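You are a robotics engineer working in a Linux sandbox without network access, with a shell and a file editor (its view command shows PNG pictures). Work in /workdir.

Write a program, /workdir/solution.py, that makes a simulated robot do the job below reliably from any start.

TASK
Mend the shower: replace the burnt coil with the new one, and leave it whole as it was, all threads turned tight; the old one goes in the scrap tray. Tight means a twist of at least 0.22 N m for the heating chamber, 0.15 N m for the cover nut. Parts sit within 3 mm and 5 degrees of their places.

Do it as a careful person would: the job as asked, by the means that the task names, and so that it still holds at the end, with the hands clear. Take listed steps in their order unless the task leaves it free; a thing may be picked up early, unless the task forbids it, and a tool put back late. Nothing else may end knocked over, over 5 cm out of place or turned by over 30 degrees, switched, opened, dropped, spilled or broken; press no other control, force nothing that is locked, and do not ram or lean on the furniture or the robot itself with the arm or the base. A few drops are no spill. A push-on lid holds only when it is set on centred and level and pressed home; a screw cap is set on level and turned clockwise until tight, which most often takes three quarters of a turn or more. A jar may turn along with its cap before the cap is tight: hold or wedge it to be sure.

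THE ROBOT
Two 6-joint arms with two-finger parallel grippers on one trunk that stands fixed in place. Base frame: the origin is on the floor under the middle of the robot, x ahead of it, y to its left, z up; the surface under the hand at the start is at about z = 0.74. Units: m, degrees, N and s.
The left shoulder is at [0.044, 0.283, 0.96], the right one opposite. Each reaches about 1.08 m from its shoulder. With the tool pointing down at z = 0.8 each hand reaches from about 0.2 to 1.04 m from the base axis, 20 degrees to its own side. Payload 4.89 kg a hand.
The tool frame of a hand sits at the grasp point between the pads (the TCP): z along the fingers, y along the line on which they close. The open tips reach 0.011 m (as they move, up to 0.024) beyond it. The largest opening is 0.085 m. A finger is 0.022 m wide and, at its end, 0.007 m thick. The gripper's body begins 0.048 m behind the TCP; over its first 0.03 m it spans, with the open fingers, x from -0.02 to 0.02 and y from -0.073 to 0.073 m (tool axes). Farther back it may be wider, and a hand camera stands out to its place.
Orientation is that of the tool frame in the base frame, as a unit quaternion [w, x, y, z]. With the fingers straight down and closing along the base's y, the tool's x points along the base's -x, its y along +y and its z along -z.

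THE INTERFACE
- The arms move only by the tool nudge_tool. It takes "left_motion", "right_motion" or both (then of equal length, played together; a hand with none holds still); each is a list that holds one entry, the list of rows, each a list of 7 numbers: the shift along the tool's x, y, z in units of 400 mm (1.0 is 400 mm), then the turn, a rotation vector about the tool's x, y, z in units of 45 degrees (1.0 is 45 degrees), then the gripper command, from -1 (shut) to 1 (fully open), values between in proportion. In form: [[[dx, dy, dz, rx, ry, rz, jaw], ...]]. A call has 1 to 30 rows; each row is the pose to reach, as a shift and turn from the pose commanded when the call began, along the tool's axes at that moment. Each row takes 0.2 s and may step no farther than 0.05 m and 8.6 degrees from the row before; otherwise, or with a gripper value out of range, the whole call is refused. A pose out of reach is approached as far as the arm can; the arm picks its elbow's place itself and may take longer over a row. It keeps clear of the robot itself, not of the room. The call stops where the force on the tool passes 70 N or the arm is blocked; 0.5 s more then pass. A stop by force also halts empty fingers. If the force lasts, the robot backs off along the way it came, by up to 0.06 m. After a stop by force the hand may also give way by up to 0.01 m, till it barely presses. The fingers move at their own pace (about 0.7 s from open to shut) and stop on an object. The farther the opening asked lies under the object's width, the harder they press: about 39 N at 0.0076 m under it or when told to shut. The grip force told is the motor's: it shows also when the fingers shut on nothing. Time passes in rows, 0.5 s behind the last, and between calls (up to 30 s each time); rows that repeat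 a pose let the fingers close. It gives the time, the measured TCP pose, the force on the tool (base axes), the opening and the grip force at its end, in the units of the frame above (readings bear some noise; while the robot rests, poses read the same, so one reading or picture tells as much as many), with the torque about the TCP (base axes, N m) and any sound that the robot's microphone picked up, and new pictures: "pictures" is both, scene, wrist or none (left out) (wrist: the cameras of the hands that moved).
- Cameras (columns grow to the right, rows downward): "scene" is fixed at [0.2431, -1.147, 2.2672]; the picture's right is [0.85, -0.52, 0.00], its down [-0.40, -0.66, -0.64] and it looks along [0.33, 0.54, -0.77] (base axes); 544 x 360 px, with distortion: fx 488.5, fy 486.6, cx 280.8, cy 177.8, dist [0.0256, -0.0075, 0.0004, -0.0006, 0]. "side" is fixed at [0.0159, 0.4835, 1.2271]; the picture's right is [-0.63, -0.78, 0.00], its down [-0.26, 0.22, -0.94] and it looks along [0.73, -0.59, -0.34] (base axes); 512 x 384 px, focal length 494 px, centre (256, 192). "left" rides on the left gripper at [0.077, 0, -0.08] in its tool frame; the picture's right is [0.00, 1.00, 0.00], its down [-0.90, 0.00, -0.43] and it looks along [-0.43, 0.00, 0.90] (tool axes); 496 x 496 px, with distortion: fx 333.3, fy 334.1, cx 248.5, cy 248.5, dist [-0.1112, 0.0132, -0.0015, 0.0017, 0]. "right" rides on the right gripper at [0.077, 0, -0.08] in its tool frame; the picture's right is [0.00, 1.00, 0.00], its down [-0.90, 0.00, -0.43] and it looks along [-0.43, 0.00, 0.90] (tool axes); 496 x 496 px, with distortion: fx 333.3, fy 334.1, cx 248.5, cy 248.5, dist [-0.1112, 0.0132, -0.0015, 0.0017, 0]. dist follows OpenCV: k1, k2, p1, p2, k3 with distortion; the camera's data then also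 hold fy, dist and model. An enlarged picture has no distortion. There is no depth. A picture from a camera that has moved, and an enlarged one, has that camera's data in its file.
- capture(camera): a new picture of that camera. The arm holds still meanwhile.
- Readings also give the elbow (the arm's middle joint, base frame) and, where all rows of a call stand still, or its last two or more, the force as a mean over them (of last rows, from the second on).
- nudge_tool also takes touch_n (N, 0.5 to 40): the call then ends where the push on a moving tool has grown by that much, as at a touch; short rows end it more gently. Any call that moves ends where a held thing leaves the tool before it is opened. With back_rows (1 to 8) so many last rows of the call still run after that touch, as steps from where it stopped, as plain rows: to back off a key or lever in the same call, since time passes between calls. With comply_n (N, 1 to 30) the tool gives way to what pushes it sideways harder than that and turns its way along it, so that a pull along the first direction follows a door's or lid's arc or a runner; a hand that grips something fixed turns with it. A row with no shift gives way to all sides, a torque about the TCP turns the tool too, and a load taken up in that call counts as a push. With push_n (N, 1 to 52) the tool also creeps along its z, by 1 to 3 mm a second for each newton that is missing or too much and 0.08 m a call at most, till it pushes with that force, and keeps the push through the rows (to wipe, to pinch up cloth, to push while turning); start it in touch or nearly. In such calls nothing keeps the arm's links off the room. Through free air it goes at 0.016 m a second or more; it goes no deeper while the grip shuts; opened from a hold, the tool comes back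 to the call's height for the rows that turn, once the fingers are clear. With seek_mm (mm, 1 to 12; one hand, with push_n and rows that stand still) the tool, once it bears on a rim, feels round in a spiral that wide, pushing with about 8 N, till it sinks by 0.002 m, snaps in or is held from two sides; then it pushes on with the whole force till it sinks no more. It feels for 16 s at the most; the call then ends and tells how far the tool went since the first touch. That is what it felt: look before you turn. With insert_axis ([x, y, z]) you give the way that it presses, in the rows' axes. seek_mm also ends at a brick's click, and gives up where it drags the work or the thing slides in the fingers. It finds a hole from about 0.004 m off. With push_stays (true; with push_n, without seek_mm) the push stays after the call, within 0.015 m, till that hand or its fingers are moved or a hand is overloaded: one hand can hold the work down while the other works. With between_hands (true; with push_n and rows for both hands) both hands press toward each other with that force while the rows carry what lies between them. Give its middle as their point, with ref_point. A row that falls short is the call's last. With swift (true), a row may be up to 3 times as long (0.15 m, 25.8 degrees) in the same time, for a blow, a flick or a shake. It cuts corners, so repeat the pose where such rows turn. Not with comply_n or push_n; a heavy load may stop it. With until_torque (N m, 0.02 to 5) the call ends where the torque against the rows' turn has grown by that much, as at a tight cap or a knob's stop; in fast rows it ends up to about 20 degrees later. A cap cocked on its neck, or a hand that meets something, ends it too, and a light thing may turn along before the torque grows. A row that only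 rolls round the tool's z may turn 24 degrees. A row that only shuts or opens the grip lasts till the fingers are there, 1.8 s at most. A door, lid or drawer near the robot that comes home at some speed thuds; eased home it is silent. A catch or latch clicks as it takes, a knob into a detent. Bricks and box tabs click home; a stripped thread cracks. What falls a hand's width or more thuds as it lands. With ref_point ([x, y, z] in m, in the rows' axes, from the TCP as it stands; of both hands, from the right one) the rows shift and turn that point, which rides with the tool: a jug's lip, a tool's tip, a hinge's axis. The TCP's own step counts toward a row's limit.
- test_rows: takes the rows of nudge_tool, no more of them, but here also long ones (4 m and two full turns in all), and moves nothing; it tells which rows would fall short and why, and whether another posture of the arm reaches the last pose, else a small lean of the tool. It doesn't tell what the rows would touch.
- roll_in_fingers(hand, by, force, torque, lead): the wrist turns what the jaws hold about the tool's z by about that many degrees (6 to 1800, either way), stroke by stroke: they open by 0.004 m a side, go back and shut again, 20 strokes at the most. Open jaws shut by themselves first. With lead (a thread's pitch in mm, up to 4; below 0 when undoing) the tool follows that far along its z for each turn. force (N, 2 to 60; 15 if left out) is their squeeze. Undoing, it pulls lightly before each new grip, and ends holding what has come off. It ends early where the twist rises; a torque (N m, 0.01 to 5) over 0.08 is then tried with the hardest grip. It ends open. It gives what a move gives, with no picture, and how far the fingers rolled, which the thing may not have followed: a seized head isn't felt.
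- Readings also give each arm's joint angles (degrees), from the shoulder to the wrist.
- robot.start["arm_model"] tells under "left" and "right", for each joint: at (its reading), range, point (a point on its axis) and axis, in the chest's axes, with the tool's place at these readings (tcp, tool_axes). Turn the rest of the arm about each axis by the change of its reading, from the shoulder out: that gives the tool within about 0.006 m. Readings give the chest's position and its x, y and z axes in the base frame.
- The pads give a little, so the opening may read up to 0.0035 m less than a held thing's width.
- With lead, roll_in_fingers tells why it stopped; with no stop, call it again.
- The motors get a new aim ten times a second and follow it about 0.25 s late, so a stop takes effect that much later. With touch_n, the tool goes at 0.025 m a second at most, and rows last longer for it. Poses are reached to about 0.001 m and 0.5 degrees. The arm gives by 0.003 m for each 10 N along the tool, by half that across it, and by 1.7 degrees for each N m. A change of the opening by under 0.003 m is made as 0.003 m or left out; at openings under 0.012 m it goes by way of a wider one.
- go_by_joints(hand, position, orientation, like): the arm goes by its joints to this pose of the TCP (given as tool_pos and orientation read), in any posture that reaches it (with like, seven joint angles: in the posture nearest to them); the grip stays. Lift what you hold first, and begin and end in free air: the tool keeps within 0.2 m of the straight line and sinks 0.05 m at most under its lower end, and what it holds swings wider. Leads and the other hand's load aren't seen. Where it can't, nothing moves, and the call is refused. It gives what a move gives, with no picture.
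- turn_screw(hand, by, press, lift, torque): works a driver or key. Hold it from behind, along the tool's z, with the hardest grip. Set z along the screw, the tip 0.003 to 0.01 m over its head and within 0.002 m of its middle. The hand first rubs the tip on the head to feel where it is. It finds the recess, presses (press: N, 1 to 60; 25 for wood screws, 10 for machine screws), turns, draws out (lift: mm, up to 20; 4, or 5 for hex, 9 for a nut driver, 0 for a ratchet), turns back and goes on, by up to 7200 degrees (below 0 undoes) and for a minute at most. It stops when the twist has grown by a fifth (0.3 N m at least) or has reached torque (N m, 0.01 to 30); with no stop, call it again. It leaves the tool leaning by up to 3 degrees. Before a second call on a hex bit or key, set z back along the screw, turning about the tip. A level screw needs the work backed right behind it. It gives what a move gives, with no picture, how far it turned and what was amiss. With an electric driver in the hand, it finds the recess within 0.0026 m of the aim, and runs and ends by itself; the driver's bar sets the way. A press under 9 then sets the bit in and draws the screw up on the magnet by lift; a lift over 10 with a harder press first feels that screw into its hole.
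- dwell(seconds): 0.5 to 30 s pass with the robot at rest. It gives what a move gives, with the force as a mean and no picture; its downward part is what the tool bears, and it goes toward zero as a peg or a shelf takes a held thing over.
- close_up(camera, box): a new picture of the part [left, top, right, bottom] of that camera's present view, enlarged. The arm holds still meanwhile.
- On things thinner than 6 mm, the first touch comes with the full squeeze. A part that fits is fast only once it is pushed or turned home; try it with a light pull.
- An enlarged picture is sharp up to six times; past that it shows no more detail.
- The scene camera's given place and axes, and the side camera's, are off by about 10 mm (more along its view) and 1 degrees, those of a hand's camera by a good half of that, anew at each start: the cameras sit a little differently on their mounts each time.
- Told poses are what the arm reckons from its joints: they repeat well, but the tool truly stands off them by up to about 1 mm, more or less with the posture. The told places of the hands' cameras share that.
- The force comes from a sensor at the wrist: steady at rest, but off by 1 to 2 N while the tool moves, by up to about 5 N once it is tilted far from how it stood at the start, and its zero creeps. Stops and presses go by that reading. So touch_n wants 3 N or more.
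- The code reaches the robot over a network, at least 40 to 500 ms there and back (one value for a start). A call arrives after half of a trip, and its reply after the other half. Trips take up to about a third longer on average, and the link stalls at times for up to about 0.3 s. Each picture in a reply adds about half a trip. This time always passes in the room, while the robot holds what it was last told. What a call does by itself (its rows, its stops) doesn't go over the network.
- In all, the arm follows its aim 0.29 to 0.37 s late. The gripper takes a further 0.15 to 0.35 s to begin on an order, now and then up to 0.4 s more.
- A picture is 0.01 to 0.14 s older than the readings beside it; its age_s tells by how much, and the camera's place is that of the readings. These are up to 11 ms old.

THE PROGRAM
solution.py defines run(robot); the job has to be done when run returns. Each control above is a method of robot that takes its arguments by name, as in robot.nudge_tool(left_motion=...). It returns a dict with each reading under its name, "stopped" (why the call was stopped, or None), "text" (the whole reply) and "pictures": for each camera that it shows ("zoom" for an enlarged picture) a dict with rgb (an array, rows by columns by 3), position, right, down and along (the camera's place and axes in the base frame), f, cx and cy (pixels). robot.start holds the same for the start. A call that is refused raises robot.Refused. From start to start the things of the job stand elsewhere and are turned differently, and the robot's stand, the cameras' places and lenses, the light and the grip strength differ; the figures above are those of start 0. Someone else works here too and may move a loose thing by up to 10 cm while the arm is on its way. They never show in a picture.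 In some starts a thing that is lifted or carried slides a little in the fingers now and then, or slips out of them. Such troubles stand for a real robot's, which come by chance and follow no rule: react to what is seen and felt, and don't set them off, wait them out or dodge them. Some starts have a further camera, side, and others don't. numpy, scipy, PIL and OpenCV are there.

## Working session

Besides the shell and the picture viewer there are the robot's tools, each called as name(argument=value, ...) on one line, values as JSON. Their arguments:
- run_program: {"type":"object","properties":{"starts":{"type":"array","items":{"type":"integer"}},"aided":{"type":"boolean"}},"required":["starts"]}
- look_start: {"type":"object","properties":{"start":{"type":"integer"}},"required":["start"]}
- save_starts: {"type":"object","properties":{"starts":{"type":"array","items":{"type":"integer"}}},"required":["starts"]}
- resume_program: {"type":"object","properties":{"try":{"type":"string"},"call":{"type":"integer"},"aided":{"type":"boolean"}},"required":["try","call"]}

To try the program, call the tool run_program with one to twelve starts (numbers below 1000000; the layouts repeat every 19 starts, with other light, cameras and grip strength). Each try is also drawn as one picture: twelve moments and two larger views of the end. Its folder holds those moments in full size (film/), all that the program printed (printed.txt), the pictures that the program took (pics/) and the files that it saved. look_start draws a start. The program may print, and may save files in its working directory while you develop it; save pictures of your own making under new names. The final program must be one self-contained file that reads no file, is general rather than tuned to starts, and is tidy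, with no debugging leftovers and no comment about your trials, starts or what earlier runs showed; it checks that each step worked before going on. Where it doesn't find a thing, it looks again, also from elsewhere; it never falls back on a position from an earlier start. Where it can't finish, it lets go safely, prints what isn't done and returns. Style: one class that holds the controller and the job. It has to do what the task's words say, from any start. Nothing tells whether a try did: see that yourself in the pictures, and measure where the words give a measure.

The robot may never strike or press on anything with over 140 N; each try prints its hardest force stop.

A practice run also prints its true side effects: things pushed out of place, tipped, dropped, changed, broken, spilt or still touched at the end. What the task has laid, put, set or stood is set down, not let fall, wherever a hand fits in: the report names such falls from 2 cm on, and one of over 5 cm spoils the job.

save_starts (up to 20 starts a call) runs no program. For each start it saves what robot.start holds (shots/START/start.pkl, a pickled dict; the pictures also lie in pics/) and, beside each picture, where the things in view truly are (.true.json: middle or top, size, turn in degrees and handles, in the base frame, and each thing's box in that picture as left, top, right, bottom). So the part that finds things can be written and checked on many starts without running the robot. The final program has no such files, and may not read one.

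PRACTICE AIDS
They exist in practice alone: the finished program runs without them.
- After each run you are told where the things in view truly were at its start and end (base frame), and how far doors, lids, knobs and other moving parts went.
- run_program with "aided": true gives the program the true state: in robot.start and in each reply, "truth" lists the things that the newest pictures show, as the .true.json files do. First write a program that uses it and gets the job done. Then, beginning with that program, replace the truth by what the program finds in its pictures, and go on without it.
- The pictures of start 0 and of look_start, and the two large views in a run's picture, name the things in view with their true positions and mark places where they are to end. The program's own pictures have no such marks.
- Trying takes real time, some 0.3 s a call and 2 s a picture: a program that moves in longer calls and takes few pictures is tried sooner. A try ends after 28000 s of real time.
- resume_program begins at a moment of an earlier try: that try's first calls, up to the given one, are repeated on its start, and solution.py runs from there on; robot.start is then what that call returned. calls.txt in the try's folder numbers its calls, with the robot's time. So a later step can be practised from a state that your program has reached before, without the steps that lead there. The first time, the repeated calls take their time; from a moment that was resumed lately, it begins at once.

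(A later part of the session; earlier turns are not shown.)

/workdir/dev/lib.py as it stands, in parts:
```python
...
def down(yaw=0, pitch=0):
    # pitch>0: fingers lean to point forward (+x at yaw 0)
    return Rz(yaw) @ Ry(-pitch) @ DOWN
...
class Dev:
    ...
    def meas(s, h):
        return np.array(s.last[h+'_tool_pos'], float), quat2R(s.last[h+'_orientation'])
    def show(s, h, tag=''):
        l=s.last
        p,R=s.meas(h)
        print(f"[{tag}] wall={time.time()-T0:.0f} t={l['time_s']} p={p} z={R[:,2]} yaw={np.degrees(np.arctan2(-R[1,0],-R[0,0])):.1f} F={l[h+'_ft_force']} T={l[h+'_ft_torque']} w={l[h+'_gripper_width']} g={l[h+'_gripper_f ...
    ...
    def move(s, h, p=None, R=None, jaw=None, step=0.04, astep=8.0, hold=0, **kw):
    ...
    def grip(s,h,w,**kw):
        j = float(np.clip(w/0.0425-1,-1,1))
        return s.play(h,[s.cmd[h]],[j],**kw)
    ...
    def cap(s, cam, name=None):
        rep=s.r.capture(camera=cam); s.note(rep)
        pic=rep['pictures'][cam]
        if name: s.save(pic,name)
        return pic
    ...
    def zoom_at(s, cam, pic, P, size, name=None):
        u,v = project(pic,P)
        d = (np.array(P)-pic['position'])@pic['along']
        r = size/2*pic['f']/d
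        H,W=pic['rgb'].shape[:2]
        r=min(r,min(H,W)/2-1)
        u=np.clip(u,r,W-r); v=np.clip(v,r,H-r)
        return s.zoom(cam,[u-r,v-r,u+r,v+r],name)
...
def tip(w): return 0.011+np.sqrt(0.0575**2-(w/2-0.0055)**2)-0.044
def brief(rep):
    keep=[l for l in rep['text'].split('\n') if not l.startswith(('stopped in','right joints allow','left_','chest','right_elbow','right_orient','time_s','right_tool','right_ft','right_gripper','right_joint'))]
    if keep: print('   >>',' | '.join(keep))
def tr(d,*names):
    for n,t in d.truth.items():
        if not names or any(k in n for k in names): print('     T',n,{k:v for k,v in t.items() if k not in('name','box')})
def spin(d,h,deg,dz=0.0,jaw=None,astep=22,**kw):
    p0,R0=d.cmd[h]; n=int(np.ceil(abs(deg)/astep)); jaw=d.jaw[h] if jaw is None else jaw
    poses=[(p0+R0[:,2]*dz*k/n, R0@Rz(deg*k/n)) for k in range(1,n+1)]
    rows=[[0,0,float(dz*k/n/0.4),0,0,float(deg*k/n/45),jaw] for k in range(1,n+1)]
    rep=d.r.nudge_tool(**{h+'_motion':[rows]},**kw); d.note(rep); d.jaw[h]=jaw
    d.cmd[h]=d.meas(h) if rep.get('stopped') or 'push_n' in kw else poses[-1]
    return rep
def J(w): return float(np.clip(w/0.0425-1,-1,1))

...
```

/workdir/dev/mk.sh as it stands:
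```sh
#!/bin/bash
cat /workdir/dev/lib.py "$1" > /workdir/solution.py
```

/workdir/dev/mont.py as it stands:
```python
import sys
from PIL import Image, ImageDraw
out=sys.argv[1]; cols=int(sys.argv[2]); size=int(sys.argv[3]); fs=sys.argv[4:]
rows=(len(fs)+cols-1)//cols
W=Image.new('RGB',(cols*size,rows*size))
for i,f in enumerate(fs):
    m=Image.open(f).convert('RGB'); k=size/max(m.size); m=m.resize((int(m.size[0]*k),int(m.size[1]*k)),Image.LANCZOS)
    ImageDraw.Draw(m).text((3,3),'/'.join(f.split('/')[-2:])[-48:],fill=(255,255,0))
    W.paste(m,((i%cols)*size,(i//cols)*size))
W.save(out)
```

```bash
cd /workdir; cat dev/e7.py; echo ------; cat dev/e8.py; echo -----; cat dev/e6.py; ls runs/008_start0 runs/008_start0/film; python3 dev/mont.py dev/v.png 3 496 runs/009_start0/ov0.png runs/009_start0/ov1.png runs/009_start0/ov2.png runs/009_start0/cal0.png runs/009_start0/cal1.png runs/009_start0/coilz.png
```

```text
def run(robot):
    d=Dev(robot); h='right'
    S=np.array([0.7593,-0.0999])
    d.move(h,[0.70,-0.1,0.95],down(0))
    d.move(h,[*S,0.92],down(0),jaw=J(0.045)); d.show(h)
    d.move(h,[*S,0.835+tip(0.027)],step=0.01); d.show(h)
    d.grip(h,0); d.show(h,'grip')
    p,R=d.cmd[h]
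    for k in range(1,10):
        d.move(h,p+[0,0,0.0015*k],hold=2); d.show(h,'pull'); brief(d.last)
    d.move(h,p+[0,0,0.06],step=0.005,touch_n=40); d.show(h,'up')
    pic=d.cap(h,'old_held'); tr(d,'burnt')
    T=[0.70,0.22]
    d.move(h,[*T,0.93]); d.show(h,'tray')
    d.move(h,[*T,0.81]); d.show(h,'tray')
    d.move(h,[*T,0.77],step=0.003,touch_n=4); d.show(h,'touch')
    d.grip(h,0.045); d.move(h,[*T,0.95]); d.cap(h,'tray'); tr(d,'burnt')
    look(d,h,[*S,0.815],'sock',size=0.06,dz=0.05)
    d.move(h,[0.70,-0.1,0.87],down(0,20)); pic=d.cap(h); d.zoom_at(h,pic,[*S,0.815],0.06,'sock2z')
    pic=d.cap('side'); d.zoom_at('side',pic,[*S,0.82],0.1,'sock_side')
    d.move(h,[0.70,-0.2,0.95],down(0))
    look(d,h,[0.783,-0.381,0.753],'new',size=0.08,dz=0.06); tr(d,'new')
------
def run(robot):
    d=Dev(robot); h='right'
    print('wall start',time.time()%100000)
    S=np.array(d.truth['spray cover']['centre'][:2]); C=np.array(d.truth['new coil']['centre'])
    d.move('left',[0.35,0.55,1.15],down(0)); d.show('left'); brief(d.last)
    for k,p in enumerate([(0.66,-0.45,1.17),(0.66,-0.2,1.17),(0.60,0.08,1.17)]):
        d.move(h,p,down(0)); d.show(h); brief(d.last); d.cap(h,f'ov{k}')
    tr(d,'leaflet','tray')
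    u=S-[0.06,-0.42]; u/=np.linalg.norm(u); az=np.degrees(np.arctan2(u[1],u[0]))
    P=S-0.04*u
    d.move(h,[*(S-0.12*u),1.08],down(az)); d.show(h); brief(d.last); d.cap(h,'cal0')
    for k,y in enumerate([0,80,160,-80,-160]):
        if k==3: d.move(h,[*P,0.99],down(az))
        d.move(h,[*P,0.99],down(az+y)); d.show(h); brief(d.last); pic=d.cap(h,f'cal{k+1}')
        if k in (0,2): d.zoom_at(h,pic,[*S,0.9],0.13,f'calz{k+1}')
    d.move(h,[*P,0.99],down(az-20))
    d.move(h,[*(S-0.10*u),0.99],down(az,25)); d.show(h); brief(d.last); d.cap(h,'cal6')
    d.move(h,[*(S-0.03*u),0.96],down(az)); d.show(h); brief(d.last); d.cap(h,'cal7')
    p,R=d.cmd[h]
    if abs(S[0]-0.76)<0.01 or abs(S[0]-0.91)<0.01:
        for k in range(1,9):
            d.move(h,p+[0,0.0003*k,0]); print(k, (d.meas(h)[0]-p)*1000)
        for k in range(7,0,-1):
            d.move(h,p+[0,0.0003*k,0]); print(k, (d.meas(h)[0]-p)*1000)
    d.move(h,[*(S-0.1*u),1.02],down(az))
    d.move(h,[C[0]-0.03,C[1],1.02],down(0))
    pic=d.cap(h,'coil'); d.zoom_at(h,pic,C,0.1,'coilz'); tr(d,'coil')
    print('wall end',time.time()%100000)
-----
def unscrew(d,h,w,pitch,name):
    for k in range(10):
        d.grip(h,0.0); d.show(h,'grip')
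        if k==0:
            for a in range(3):
                spin(d,h,-4,astep=4); d.show(h,'4'); brief(d.last)
            spin(d,h,-288,-pitch*300/360); d.show(h,'300'); brief(d.last)
        else:
            spin(d,h,-300,-pitch*300/360); d.show(h,'300'); brief(d.last)
        p,R=d.cmd[h]
        rep=d.move(h,p+[0,0,0.008],step=0.002,touch_n=6); d.show(h,'pull'); brief(d.last)
        d.cap(h); tr(d,name,'sieve')
        if not rep['stopped']: return
        d.move(h,p,R,jaw=J(w+0.012),hold=3)
        spin(d,h,300)
def run(robot):
    d=Dev(robot); h='right'
    S=np.array([0.7593,-0.0999])
    d.move(h,[0.66,-0.1,1.0],down(0))
    d.move(h,[*S,0.97],down(0),jaw=J(0.07)); d.show(h)
    spin(d,h,135)
    d.move(h,[*S,0.860+tip(0.053)],step=0.004,touch_n=5); d.show(h)
    unscrew(d,h,0.053,0.002,'chamber')
    p,R=d.cmd[h]
    d.move(h,p+[0,0,0.06],step=0.005,touch_n=8); d.show(h,'up')
    pic=d.cap('side'); d.zoom_at('side',pic,[*S,0.87],0.2,'ch_side'); tr(d)
    pic=d.cap(h,'ch_held')
    put(d,h,(0.68,0.08),0.74+0.045+tip(0.053),0.053,yaw=90)
    look(d,h,[0.68,0.08,0.81],'ch_parked',dz=0.09); tr(d,'chamber','sieve')
    d.move(h,[0.68,0.08,0.97],jaw=1)
    look(d,h,[*S,0.85],'old_on',size=0.1,dz=0.06); tr(d)
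    pic=d.cap('side'); d.zoom_at('side',pic,[*S,0.84],0.14,'old_side')
    d.move(h,[0.69,-0.1,0.89],down(0,45)); d.show('right')
    pic=d.cap('right','old_front')
    d.zoom_at('right',pic,[0.76,-0.1,0.84],0.1,'old_frontz')
runs/008_start0:
calls.txt
film
film.png
new.pkl
new.png
newz.pkl
newz.png
old_held.pkl
old_held.png
pics
printed.txt
sock.pkl
sock.png
sock2z.pkl
sock2z.png
sock_side.pkl
sock_side.png
sockz.pkl
sockz.png
solution.py
tray.pkl
tray.png

runs/008_start0/film:
00_169s.png
01_183s.png
02_193s.png
03_204s.png
04_217s.png
05_229s.png
06_229s.png
07_242s.png
08_255s.png
09_271s.png
10_285s.png
11_290s.png
```

View /workdir/dev/v.png

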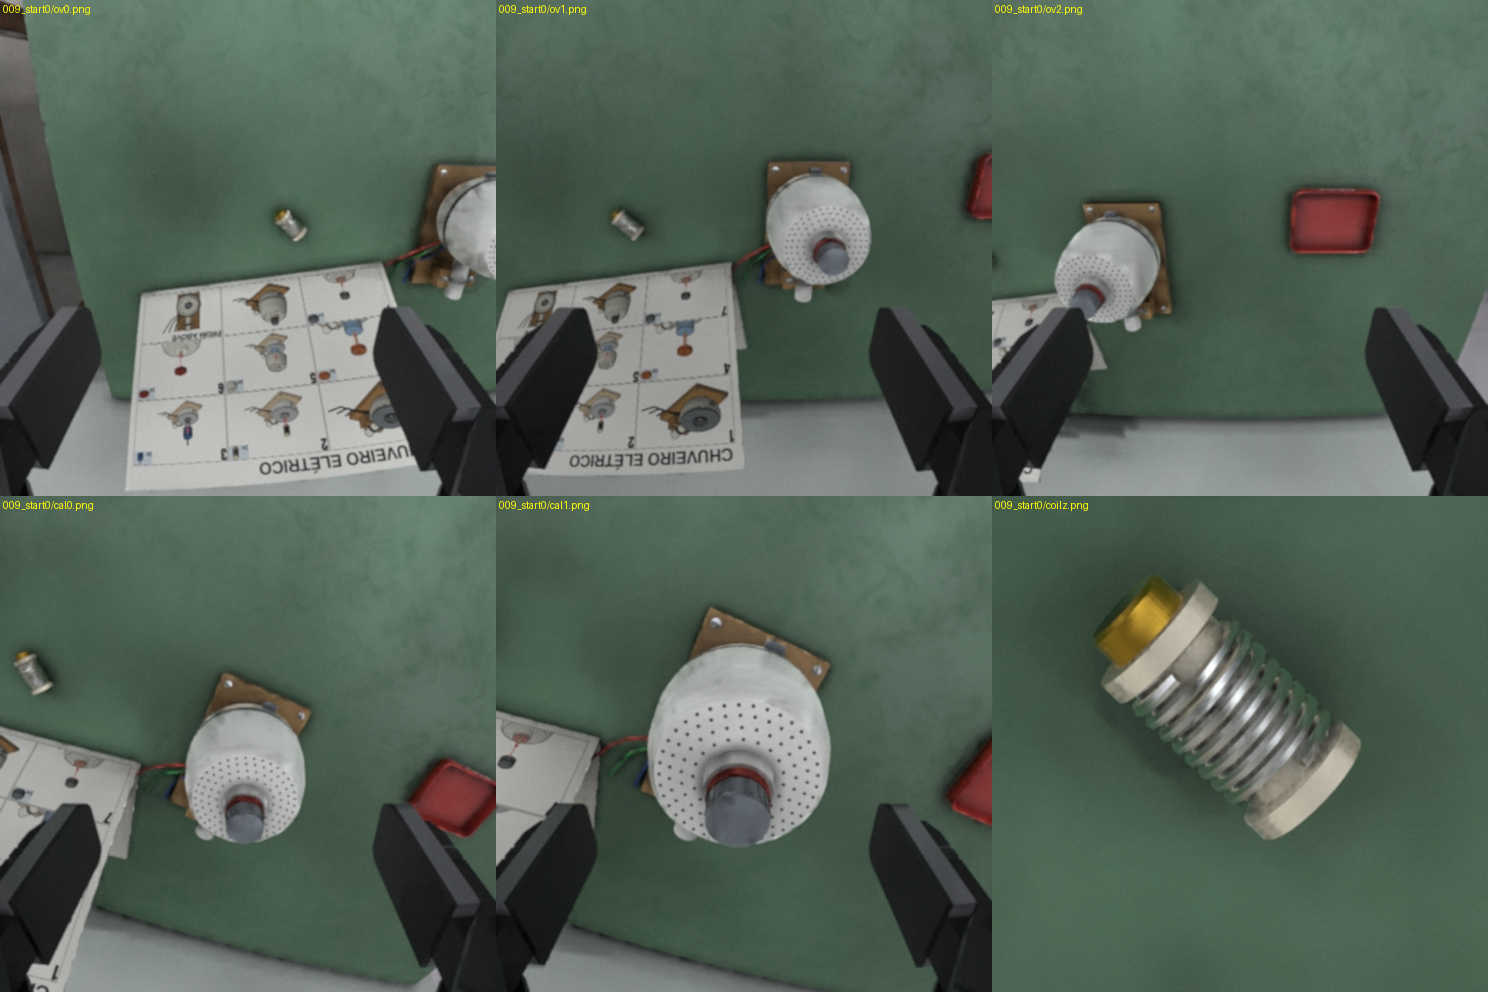

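```bash
cd /workdir; cut -c1-230 runs/008_start0/printed.txt | head -40; python3 dev/mont.py dev/v.png 3 496 runs/008_start0/sockz.png runs/008_start0/sock2z.png runs/008_start0/sock_side.png runs/008_start0/old_held.png runs/007_start0/old_onz.png runs/007_start0/ch_held.png
```

```text
[] wall=106 t=248.3 p=[ 0.7591 -0.0996  0.9195] z=[-0.002  0.    -1.   ] yaw=-0.0 F=[0.4, 0.2, 0.8] T=[-0.02, 0.03, 0.0] w=0.0451 g=0.1 j6=14.6 stop=None
[] wall=108 t=250.5 p=[ 0.7591 -0.0994  0.8584] z=[-0.002  0.    -1.   ] yaw=-0.0 F=[0.0, -0.5, 1.3] T=[0.07, -0.01, -0.01] w=0.0451 g=0.1 j6=14.6 stop=None
[grip] wall=109 t=252.1 p=[ 0.759  -0.0997  0.8583] z=[-0.002  0.    -1.   ] yaw=-0.0 F=[0.0, -2.0, 1.7] T=[-0.02, -0.02, 0.0] w=0.0269 g=38.6 j6=14.6 stop=None
[pull] wall=111 t=253.5 p=[ 0.759  -0.0998  0.8583] z=[-0.002  0.    -1.   ] yaw=-0.0 F=[0.1, -0.6, -1.5] T=[0.0, -0.03, -0.02] w=0.0269 g=38.8 j6=14.6 stop=None
   >> right_mean force: [0.36, -0.76, -1.02]
[pull] wall=113 t=254.9 p=[ 0.759  -0.0999  0.8615] z=[-0.002  0.    -1.   ] yaw=-0.0 F=[0.3, 0.2, 0.8] T=[-0.04, 0.05, 0.01] w=0.0269 g=38.9 j6=14.6 stop=None
   >> right_mean force: [0.2, -0.08, -0.08] | heard: pop
[pull] wall=115 t=256.3 p=[ 0.7592 -0.0996  0.8626] z=[-0.002  0.    -1.   ] yaw=-0.0 F=[-0.3, 0.1, 0.9] T=[-0.03, -0.05, -0.01] w=0.0269 g=39.1 j6=14.6 stop=None
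   >> right_mean force: [-0.11, -0.01, 0.9]
[pull] wall=116 t=257.7 p=[ 0.759  -0.0997  0.8647] z=[-0.002  0.    -1.   ] yaw=-0.0 F=[0.2, -0.4, 0.3] T=[0.04, 0.02, 0.0] w=0.0269 g=39.1 j6=14.6 stop=None
   >> right_mean force: [0.05, -0.28, 0.43]
[pull] wall=118 t=259.1 p=[ 0.7589 -0.0997  0.8656] z=[-0.002  0.    -1.   ] yaw=-0.0 F=[0.3, -0.1, 0.2] T=[0.0, 0.02, -0.01] w=0.0269 g=38.8 j6=14.6 stop=None
   >> right_mean force: [0.24, -0.11, 0.13]
[pull] wall=119 t=260.5 p=[ 0.7592 -0.1     0.8677] z=[-0.002  0.    -1.   ] yaw=-0.0 F=[0.6, 0.2, 0.6] T=[-0.03, 0.07, -0.01] w=0.0269 g=39.3 j6=14.6 stop=None
   >> right_mean force: [0.56, 0.16, 0.55]
[pull] wall=121 t=261.9 p=[ 0.759  -0.0998  0.8692] z=[-0.002  0.    -1.   ] yaw=-0.0 F=[0.7, 0.7, 0.4] T=[-0.09, 0.09, -0.01] w=0.0269 g=39.0 j6=14.6 stop=None
   >> right_mean force: [0.69, 0.71, 0.37]
[pull] wall=122 t=263.4 p=[ 0.7591 -0.0995  0.8701] z=[-0.002  0.    -1.   ] yaw=-0.0 F=[0.3, 1.0, 0.7] T=[-0.14, 0.03, 0.0] w=0.0269 g=38.6 j6=14.6 stop=None
   >> right_mean force: [0.4, 1.04, 0.6]
[pull] wall=123 t=264.8 p=[ 0.7591 -0.0996  0.872 ] z=[-0.002  0.    -1.   ] yaw=-0.0 F=[0.1, 1.0, 0.4] T=[-0.14, 0.0, -0.01] w=0.0269 g=38.7 j6=14.6 stop=None
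   >> right_mean force: [0.08, 0.95, 0.29]
[up] wall=126 t=267.6 p=[ 0.7596 -0.1     0.9186] z=[-0.002  0.    -1.   ] yaw=-0.0 F=[-0.5, -0.4, 0.4] T=[0.05, -0.08, -0.01] w=0.0269 g=38.3 j6=14.6 stop=None
     T burnt coil {'centre': [0.76, -0.1, 0.894], 'size': [0.027, 0.027, 0.051], 'yaw': -90.0, 'tilt': 0, 'foot_top_z': [0.868, 0.919]}
[tray] wall=131 t=270.7 p=[0.702  0.2096 0.9297] z=[ 0.     0.002 -1.   ] yaw=-0.0 F=[-0.6, 0.0, 0.3] T=[0.0, -0.08, 0.0] w=0.0269 g=39.0 j6=35.9 stop=None
[tray] wall=133 t=272.1 p=[0.7023 0.2095 0.8095] z=[-0.002  0.    -1.   ] yaw=-0.0 F=[0.3, -0.6, 0.0] T=[0.08, 0.05, 0.02] w=0.0269 g=38.8 j6=35.9 stop=None
[touch] wall=136 t=274.4 p=[0.7023 0.2095 0.7942] z=[ 0.  0. -1.] yaw=-0.0 F=[0.0, 0.2, 0.5] T=[-0.02, -0.06, 0.02] w=0.0269 g=38.8 j6=35.9 stop=stopped in row 8 (right hand): the force on the tool changed by as muc
     T burnt coil {'centre': [0.703, 0.21, 0.769], 'size': [0.027, 0.027, 0.051], 'yaw': -90.0, 'tilt': 0, 'foot_top_z': [0.744, 0.795]}
     T new coil {'centre': [0.785, -0.385, 0.753], 'size': [0.027, 0.027, 0.051], 'yaw': -47.0, 'tilt': 90, 'foot_top_z': [0.737, 0.769]}
```

View /workdir/dev/v.png

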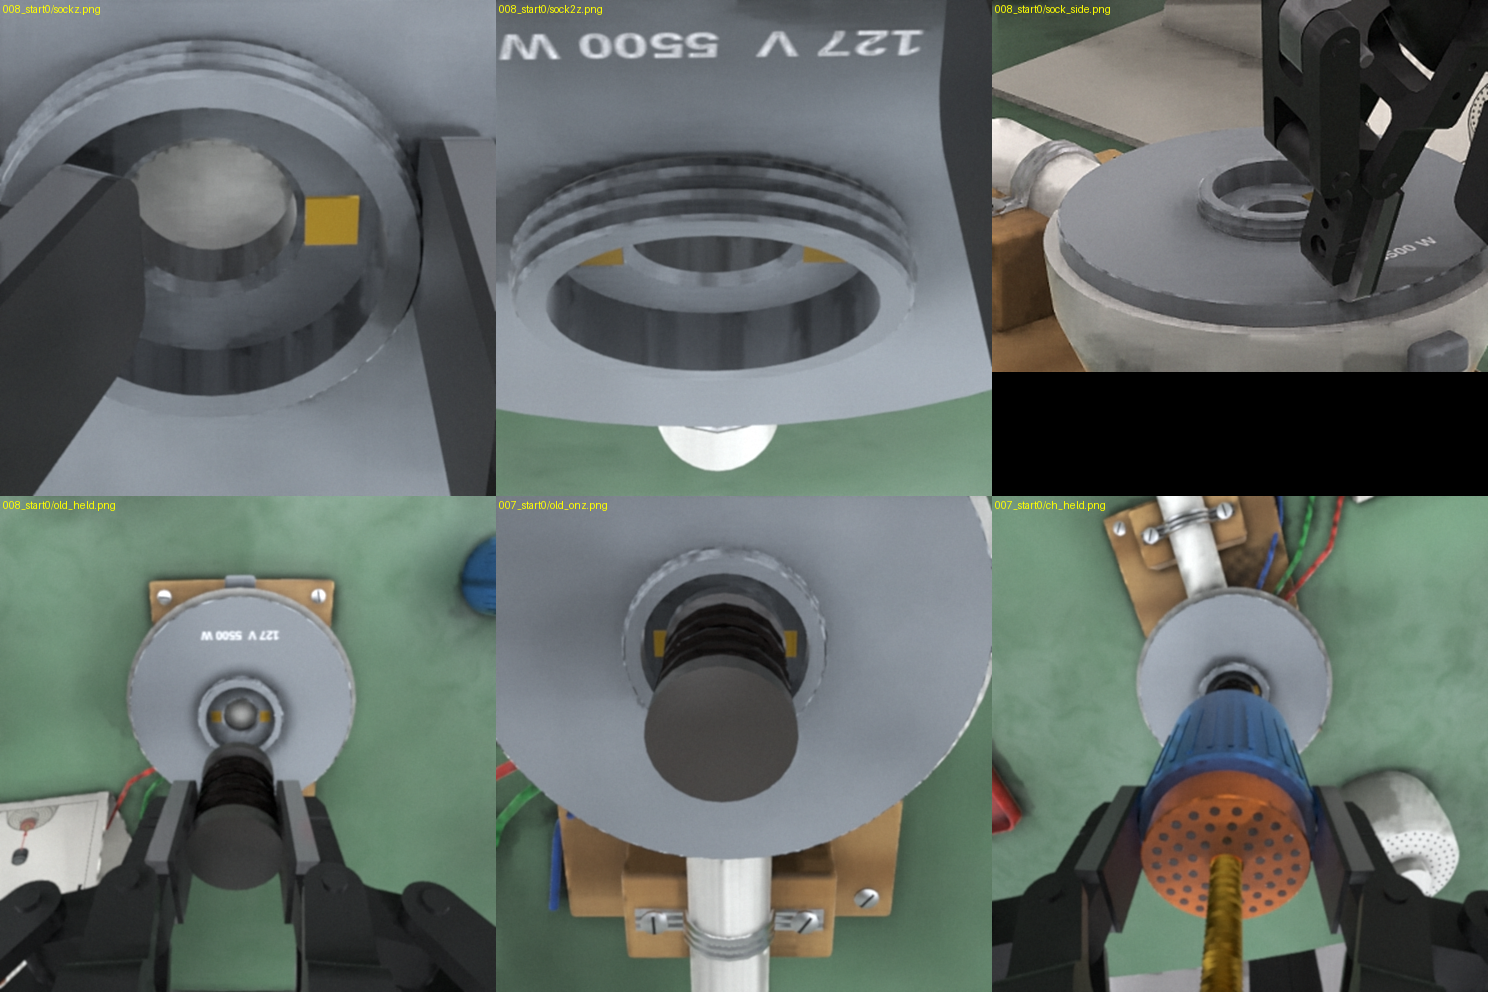

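```bash
cd /workdir; cat > dev/e9.py <<'EOF'
def run(robot):
    d=Dev(robot); h='right'
    S=np.array([0.7593,-0.0999])
    d.cap(h); tr(d,'new')
    C=np.array(d.truth['new coil']['centre'])
    a=np.array([np.cos(np.radians(-135)),np.sin(np.radians(-135)),0])
    yaw=45   # tool x toward brass
    d.move(h,[C[0]-0.0007,C[1],0.82],down(yaw),jaw=J(0.045))
    d.move(h,[C[0]-0.0007,C[1],0.7435+tip(0.027)],step=0.02); d.show(h,'down')
    d.grip(h,0); d.show(h,'grip')
    p,R=d.cmd[h]
    d.move(h,p+[0,0,0.08]); pic=d.cap(h,'n_held'); tr(d,'new')
    P=np.array([0.62,-0.43])
    d.move(h,[*P,p[2]+0.08],down(0))
    d.move(h,[*P,p[2]+0.01])
    d.move(h,[*P,p[2]-0.006],step=0.003,touch_n=4); d.show(h,'touch')
    d.grip(h,0.045); d.move(h,[*P,0.83]); d.cap(h,'n_put'); tr(d,'new')
    C=np.array(d.truth['new coil']['centre']); C[0]-=0.0007; C[2]=0.7535
    a=np.array([-1,0,0.])
    R=down(0,-45)
    X=C+a*(0.0255-0.031)          # crossing point on the axis
    T=X-R[:,2]*0.0194
    d.move(h,T+[0,0,0.05],R); pic=d.cap(h,'n_lean'); d.zoom_at(h,pic,C,0.08,'n_leanz'); tr(d,'new')
    d.move(h,T,step=0.01,touch_n=6); d.show(h,'lean'); 
    d.grip(h,0); d.show(h,'grip')
    d.move(h,T+[0,0,0.15]); d.show(h,'up'); pic=d.cap(h,'n_lheld'); tr(d,'new')
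    R=down(0,45)
    d.move(h,[0.68,-0.3,0.93],R); d.show(h,'turned')
    foot=lambda z: np.array([*S,z+0.031])-R[:,2]*0.0194
    d.move(h,foot(0.88)); d.move(h,foot(0.835)); d.show(h,'over'); pic=d.cap(h,'n_over'); tr(d,'new')
    pic=d.cap('side'); d.zoom_at('side',pic,[*S,0.84],0.2,'n_side')
    d.move(h,foot(0.800),step=0.002,touch_n=5); d.show(h,'touch'); brief(d.last); print(d.meas(h)[0]-foot(0.808)); d.cap(h); tr(d,'new')
    p=d.cmd[h][0]
    for k in range(1,7):
        d.move(h,p-[0,0,0.0015*k],R,hold=2); d.show(h,'push'); brief(d.last); print(d.meas(h)[0]-foot(0.808))
        if d.last['right_ft_force'][2]>35: break
    d.cap(h,'n_in'); tr(d,'new')
EOF
dev/mk.sh dev/e9.py
```

```text
(no output)
```

resume_program(try="008_start0", call=181, aided=true)

```text
start 0: the program ran to its end; ended at 334 s after 34 calls; force stops 0; side effects: shower element is still touched; picture: runs/010_start0/film.png
truly, at the start (base frame, m): spray cover middle [0.76, -0.1, 0.859], turned -90.0 degrees; rubber washer middle [0.76, -0.1, 0.907], turned -90.0 degrees; new coil middle [0.783, -0.381, 0.753], turned -135.0 degrees; cover nut middle [0.76, -0.1, 0.921], turned -90.0 degrees; shower scrap top [0.72, 0.23, 0.744], turned -90.0 degrees
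truly, at the end (base frame, m): scale sieve middle [0.681, 0.081, 0.804], turned 15.0 degrees; spray cover middle [0.561, -0.2, 0.784], turned -90.0 degrees; rubber washer middle [0.601, -0.03, 0.744], turned -90.0 degrees; new coil middle [0.76, -0.1, 0.834], turned -169.0 degrees; heating chamber middle [0.681, 0.081, 0.794], turned 15.0 degrees; cover nut middle [0.601, 0.051, 0.75], turned -15.0 degrees; burnt coil middle [0.703, 0.21, 0.769], turned -90.0 degrees; shower scrap top [0.72, 0.23, 0.744], turned -90.0 degrees; scrap tray middle [0.72, 0.23, 0.751], turned -90.0 degrees; leaflet middle [0.982, -0.412, 0.873], turned -82.0 degrees
: [0.62, -0.431, 0.904], 'size': [0.027, 0.027, 0.051], 'yaw': -90.0, 'tilt': 90, 'foot_top_z': [0.888, 0.92]}
[turned] wall=71 t=316.5 p=[ 0.6794 -0.2998  0.9301] z=[ 0.7106  0.0003 -0.7036] yaw=-0.4 F=[-0.1, 0.3, 0.4] T=[0.04, 0.02, -0.1] w=0.0265 g=38.5 j6=-1.0 stop=None
[over] wall=75 t=319.7 p=[ 0.7448 -0.1001  0.8802] z=[ 0.7106  0.0003 -0.7036] yaw=-0.4 F=[0.2, 0.5, 0.2] T=[0.02, 0.04, -0.12] w=0.0265 g=39.1 j6=14.0 stop=None
     T new coil {'centre': [0.76, -0.1, 0.861], 'size': [0.027, 0.027, 0.051], 'yaw': -169.0, 'tilt': 0, 'foot_top_z': [0.836, 0.887]}
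[touch] wall=81 t=324.7 p=[ 0.7453 -0.1     0.8538] z=[ 0.7106  0.0003 -0.7036] yaw=-0.4 F=[1.5, 0.5, 1.7] T=[0.04, 0.15, -0.09] w=0.0265 g=38.6 j6=13.9 stop=stopped in row 17 (right hand): the force on the tool changed by as mu
[-0.0003 -0.0001  0.0011]
     T new coil {'centre': [0.76, -0.1, 0.835], 'size': [0.027, 0.027, 0.051], 'yaw': -169.0, 'tilt': 0, 'foot_top_z': [0.809, 0.86]}
[push] wall=83 t=326.3 p=[ 0.7453 -0.1     0.8537] z=[ 0.7106  0.0005 -0.7036] yaw=0.5 F=[1.0, 0.5, 4.5] T=[0.04, 0.06, -0.09] w=0.0265 g=38.9 j6=13.3 stop=None
   >> right_mean force: [1.07, 0.49, 4.39]
[-0.0003 -0.0001  0.001 ]
[push] wall=85 t=327.9 p=[ 0.7453 -0.0999  0.8537] z=[ 0.7119  0.0005 -0.7023] yaw=0.5 F=[0.8, 0.3, 6.5] T=[0.04, 0.04, -0.09] w=0.0265 g=38.7 j6=13.3 stop=None
   >> right_mean force: [0.87, 0.25, 6.37]
[-0.0003  0.      0.001 ]
[push] wall=86 t=329.3 p=[ 0.7453 -0.0998  0.8536] z=[ 0.715   0.0005 -0.6991] yaw=0.5 F=[1.0, 0.3, 10.2] T=[0.02, 0.01, -0.11] w=0.0265 g=38.7 j6=13.3 stop=None
   >> right_mean force: [0.65, 0.1, 9.85]
[-0.0003  0.0001  0.0009]
[push] wall=88 t=330.7 p=[ 0.7453 -0.0996  0.8535] z=[ 0.715   0.0005 -0.6991] yaw=0.5 F=[0.7, 0.2, 12.2] T=[0.01, 0.01, -0.11] w=0.0265 g=39.0 j6=13.3 stop=None
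   >> right_mean force: [0.6, 0.03, 12.11]
[-0.0003  0.0003  0.0008]
[push] wall=90 t=332.2 p=[ 0.7452 -0.0995  0.8533] z=[ 0.7181  0.0005 -0.6959] yaw=0.5 F=[0.3, -0.3, 16.0] T=[0.0, -0.05, -0.11] w=0.0265 g=38.9 j6=13.3 stop=None
   >> right_mean force: [0.13, -0.28, 15.69]
[-0.0004  0.0004  0.0006]
[push] wall=91 t=333.6 p=[ 0.745  -0.0999  0.8524] z=[ 0.7168  0.0023 -0.6972] yaw=0.5 F=[-0.2, -2.0, 16.8] T=[0.12, 0.0, -0.04] w=0.0265 g=38.4 j6=13.4 stop=None
   >> right_mean force: [-0.37, -1.64, 16.73] | heard: snap
[-0.0006  0.     -0.0003]
     T new coil {'centre': [0.76, -0.1, 0.834], 'size': [0.027, 0.027, 0.051], 'yaw': -169.0, 'tilt': 0, 'foot_top_z': [0.808, 0.859]}
```

```bash
cd /workdir; cut -c1-200 runs/010_start0/printed.txt | head -14; python3 dev/mont.py dev/v.png 4 400 runs/010_start0/{n_held,n_put,n_lean,n_leanz,n_lheld,n_over,n_side,n_in}.png; tail -5 runs/010_start0/calls.txt | cut -c1-200
```

```text
     T new coil {'centre': [0.785, -0.385, 0.753], 'size': [0.027, 0.027, 0.051], 'yaw': -47.0, 'tilt': 90, 'foot_top_z': [0.737, 0.769]}
[down] wall=47 t=292.7 p=[ 0.7841 -0.3844  0.7679] z=[-0.0008  0.0018 -1.    ] yaw=44.9 F=[0.4, 0.2, 0.4] T=[-0.03, 0.05, 0.01] w=0.0447 g=0.0 j6=-52.8 stop=None
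[grip] wall=48 t=294.1 p=[ 0.7842 -0.3844  0.7679] z=[-0.0008  0.0018 -1.    ] yaw=44.9 F=[0.4, 0.3, 0.6] T=[-0.03, 0.05, 0.02] w=0.0265 g=38.9 j6=-52.8 stop=None
     T new coil {'centre': [0.785, -0.385, 0.833], 'size': [0.027, 0.027, 0.051], 'yaw': -46.0, 'tilt': 90, 'foot_top_z': [0.817, 0.849]}
[touch] wall=55 t=300.8 p=[ 0.6197 -0.4296  0.768 ] z=[-0.004 -0.002 -1.   ] yaw=-0.0 F=[0.7, -0.2, 1.4] T=[0.03, 0.05, 0.0] w=0.0265 g=38.3 j6=-14.7 stop=stopped in row 6 (right hand): the force on t
     T new coil {'centre': [0.621, -0.43, 0.753], 'size': [0.027, 0.027, 0.051], 'yaw': -90.0, 'tilt': 90, 'foot_top_z': [0.737, 0.769]}
     T new coil {'centre': [0.621, -0.43, 0.753], 'size': [0.027, 0.027, 0.051], 'yaw': -90.0, 'tilt': 90, 'foot_top_z': [0.737, 0.769]}
[lean] wall=63 t=309.2 p=[ 0.6397 -0.4297  0.7672] z=[-0.703   0.     -0.7112] yaw=-0.0 F=[1.4, 0.0, 0.1] T=[-0.07, 0.15, 0.09] w=0.0447 g=0.0 j6=-7.9 stop=None
[grip] wall=65 t=311.3 p=[ 0.6397 -0.4298  0.7674] z=[-0.703   0.     -0.7112] yaw=-0.0 F=[1.3, -0.1, 0.4] T=[-0.04, 0.11, 0.07] w=0.0265 g=39.1 j6=-7.9 stop=None
[up] wall=67 t=312.9 p=[ 0.6396 -0.4306  0.9174] z=[-0.703   0.     -0.7112] yaw=-0.0 F=[0.2, -0.7, -0.2] T=[0.0, 0.02, 0.01] w=0.0265 g=38.8 j6=-7.9 stop=None
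     T new coil {'centre': [0.62, -0.431, 0.904], 'size': [0.027, 0.027, 0.051], 'yaw': -90.0, 'tilt': 90, 'foot_top_z': [0.888, 0.92]}
[turned] wall=71 t=316.5 p=[ 0.6794 -0.2998  0.9301] z=[ 0.7106  0.0003 -0.7036] yaw=-0.4 F=[-0.1, 0.3, 0.4] T=[0.04, 0.02, -0.1] w=0.0265 g=38.5 j6=-1.0 stop=None
[over] wall=75 t=319.7 p=[ 0.7448 -0.1001  0.8802] z=[ 0.7106  0.0003 -0.7036] yaw=-0.4 F=[0.2, 0.5, 0.2] T=[0.02, 0.04, -0.12] w=0.0265 g=39.1 j6=14.0 stop=None
     T new coil {'centre': [0.76, -0.1, 0.861], 'size': [0.027, 0.027, 0.051], 'yaw': -169.0, 'tilt': 0, 'foot_top_z': [0.836, 0.887]}
211 329.3 s nudge_tool
212 330.7 s nudge_tool
213 332.2 s nudge_tool
214 333.6 s nudge_tool
215 333.8 s capture
```

View /workdir/dev/v.png

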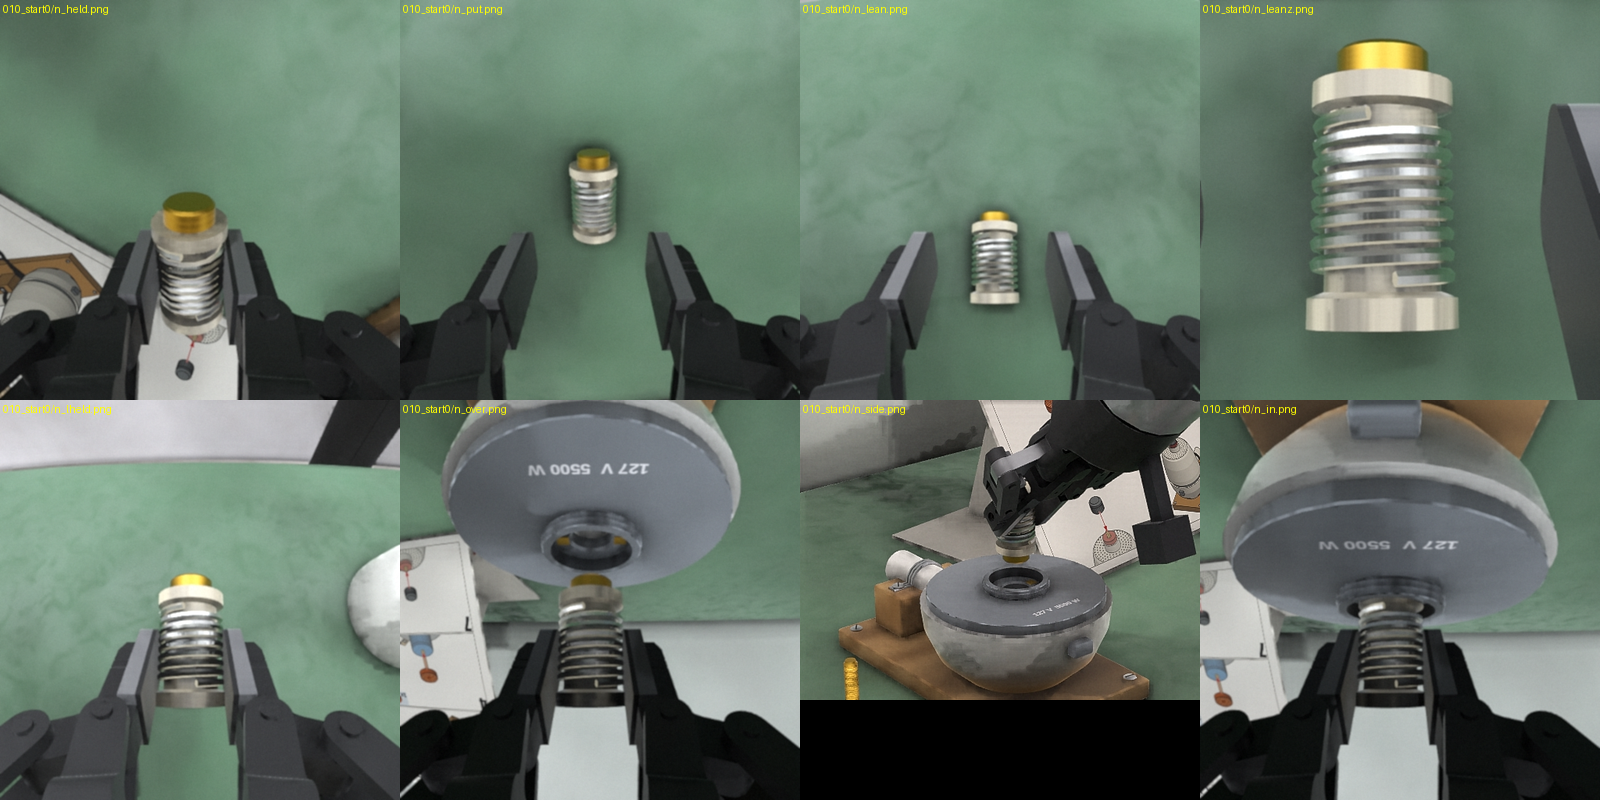

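```bash
cd /workdir; cat > dev/e10.py <<'EOF'
def run(robot):
    d=Dev(robot); h='right'; d.jaw[h]=-1
    S=np.array([0.7593,-0.0999])
    d.grip(h,0.045)
    p,R=d.cmd[h]
    d.move(h,p+[-0.02,0,0.07]); d.move(h,[0.68,0.0,0.93],down(0),jaw=J(0.075))
    pic=d.cap(h); tr(d,'chamber','new')
    C=np.array([0.6803,0.081])
    d.move(h,[*C,0.90],down(160)); d.show(h)
    d.move(h,[*C,0.785+tip(0.053)],step=0.02); d.grip(h,0); d.show(h,'grip')
    d.move(h,[*C,0.97]); d.cap(h); tr(d,'chamber','sieve')
    d.move(h,[*S,0.97],down(170)); d.show(h)
    z0=0.860+tip(0.053)
    d.move(h,[*S,z0+0.02],step=0.01,touch_n=5); d.show(h,'near'); d.cap(h); tr(d,'chamber')
    d.move(h,[*S,z0-0.004],step=0.002,touch_n=5); d.show(h,'touch'); print(d.meas(h)[0][2]-z0); d.cap(h); tr(d,'chamber')
    for s in range(4):
        done=False
        for k in range(5):
            rep=spin(d,h,60,astep=15,push_n=5,until_torque=0.3); d.show(h,'turn'); print(round(d.meas(h)[0][2]-z0,4)); brief(rep)
            if rep['stopped']: done=True; break
        d.cap(h); tr(d,'chamber')
        if done: break
        d.grip(h,0.066); spin(d,h,-300); d.grip(h,0); d.show(h,'regrip')
    for k in range(4):
        rep=spin(d,h,3,astep=3); d.show(h,'3'); brief(rep)
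EOF
dev/mk.sh dev/e10.py
```

```text
(no output)
```

resume_program(try="010_start0", call=214, aided=true)

```text
start 0: the program ran to its end; ended at 426 s after 54 calls; force stops 0; side effects: shower chamber is still touched; picture: runs/011_start0/film.png
truly, at the start (base frame, m): spray cover middle [0.76, -0.1, 0.859], turned -90.0 degrees; rubber washer middle [0.76, -0.1, 0.907], turned -90.0 degrees; new coil middle [0.783, -0.381, 0.753], turned -135.0 degrees; cover nut middle [0.76, -0.1, 0.921], turned -90.0 degrees; shower scrap top [0.72, 0.23, 0.744], turned -90.0 degrees
truly, at the end (base frame, m): scale sieve middle [0.759, -0.1, 0.883], turned 177.0 degrees; spray cover middle [0.561, -0.2, 0.784], turned -90.0 degrees; rubber washer middle [0.601, -0.03, 0.744], turned -90.0 degrees; new coil middle [0.76, -0.1, 0.834], turned -169.0 degrees; heating chamber middle [0.76, -0.1, 0.873], turned 177.0 degrees; cover nut middle [0.601, 0.051, 0.75], turned -15.0 degrees; burnt coil middle [0.703, 0.21, 0.769], turned -90.0 degrees; shower scrap top [0.72, 0.23, 0.744], turned -90.0 degrees; scrap tray middle [0.72, 0.23, 0.751], turned -90.0 degrees; leaflet middle [0.982, -0.412, 0.873], turned -82.0 degrees
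rn] wall=158 t=396.9 p=[ 0.7595 -0.1004  0.8766] z=[-0.0056 -0.001  -1.    ] yaw=-69.6 F=[-5.5, -3.1, 7.3] T=[-0.06, -0.01, 0.07] w=0.0527 g=38.4 j6=84.2 stop=None
-0.0039
[turn] wall=162 t=398.5 p=[ 0.759  -0.1001  0.8763] z=[-0.0053  0.0019 -1.    ] yaw=-129.6 F=[-1.5, -3.3, 2.0] T=[0.1, -0.18, 0.05] w=0.0527 g=38.6 j6=144.1 stop=None
-0.0042
     T heating chamber {'centre': [0.76, -0.1, 0.871], 'size': [0.053, 0.053, 0.108], 'yaw': -37.0, 'tilt': 0, 'foot_top_z': [0.817, 0.925]}
[regrip] wall=173 t=406.2 p=[ 0.7593 -0.0998  0.8784] z=[-0.012   0.001  -0.9999] yaw=170.0 F=[-2.9, -1.8, 7.6] T=[0.25, -0.04, 0.06] w=0.0527 g=38.4 j6=-155.5 stop=None
[turn] wall=176 t=407.8 p=[ 0.7594 -0.0996  0.8779] z=[-0.0033  0.0023 -1.    ] yaw=110.4 F=[-1.7, -1.3, 3.0] T=[0.28, -0.32, 0.07] w=0.0527 g=38.5 j6=-95.9 stop=None
-0.0026
[turn] wall=179 t=409.4 p=[ 0.7596 -0.0995  0.8774] z=[-0.0054 -0.0026 -1.    ] yaw=50.4 F=[-0.3, 0.3, 4.2] T=[-0.15, -0.09, 0.03] w=0.0527 g=38.8 j6=-35.8 stop=None
-0.0031
[turn] wall=182 t=411.0 p=[ 0.7598 -0.0998  0.877 ] z=[-0.0118  0.003  -0.9999] yaw=-9.5 F=[-1.6, -0.7, 3.9] T=[0.13, -0.11, 0.05] w=0.0527 g=38.1 j6=23.9 stop=None
-0.0035
[turn] wall=185 t=412.7 p=[ 0.7595 -0.1002  0.8765] z=[-0.0049  0.0034 -1.    ] yaw=-69.6 F=[-2.5, 0.1, 4.3] T=[-0.04, -0.37, 0.05] w=0.0527 g=38.3 j6=84.0 stop=None
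-0.004
[turn] wall=189 t=414.4 p=[ 0.7593 -0.1     0.8761] z=[-0.0072 -0.0034 -1.    ] yaw=-129.4 F=[-3.4, -2.0, 4.1] T=[-0.18, -0.18, 0.06] w=0.0527 g=38.6 j6=144.1 stop=None
-0.0044
     T heating chamber {'centre': [0.76, -0.1, 0.871], 'size': [0.053, 0.053, 0.108], 'yaw': -65.0, 'tilt': 0, 'foot_top_z': [0.817, 0.925]}
[regrip] wall=201 t=422.1 p=[ 0.7588 -0.0998  0.8777] z=[-0.0118  0.003  -0.9999] yaw=169.9 F=[-7.1, -2.8, 9.0] T=[0.14, 0.14, 0.03] w=0.0527 g=38.5 j6=-155.5 stop=None
[3] wall=203 t=423.1 p=[ 0.7589 -0.0998  0.8777] z=[-0.0117  0.0033 -0.9999] yaw=167.1 F=[-7.4, -2.7, 8.6] T=[0.16, -0.03, 0.06] w=0.0527 g=38.0 j6=-152.6 stop=None
[3] wall=205 t=424.1 p=[ 0.7589 -0.0998  0.8777] z=[-0.0116  0.0036 -0.9999] yaw=164.1 F=[-6.0, -0.7, 7.7] T=[0.21, -0.12, 0.07] w=0.0527 g=38.0 j6=-149.8 stop=None
[3] wall=207 t=425.1 p=[ 0.7589 -0.0998  0.8777] z=[-0.0115  0.0039 -0.9999] yaw=161.4 F=[-5.6, -0.3, 7.9] T=[0.19, -0.11, 0.06] w=0.0527 g=38.3 j6=-146.8 stop=None
[3] wall=208 t=426.1 p=[ 0.7589 -0.0998  0.8777] z=[-0.0114  0.0042 -0.9999] yaw=158.3 F=[-5.2, -0.3, 8.6] T=[0.18, -0.06, 0.05] w=0.0527 g=38.5 j6=-143.9 stop=None
```

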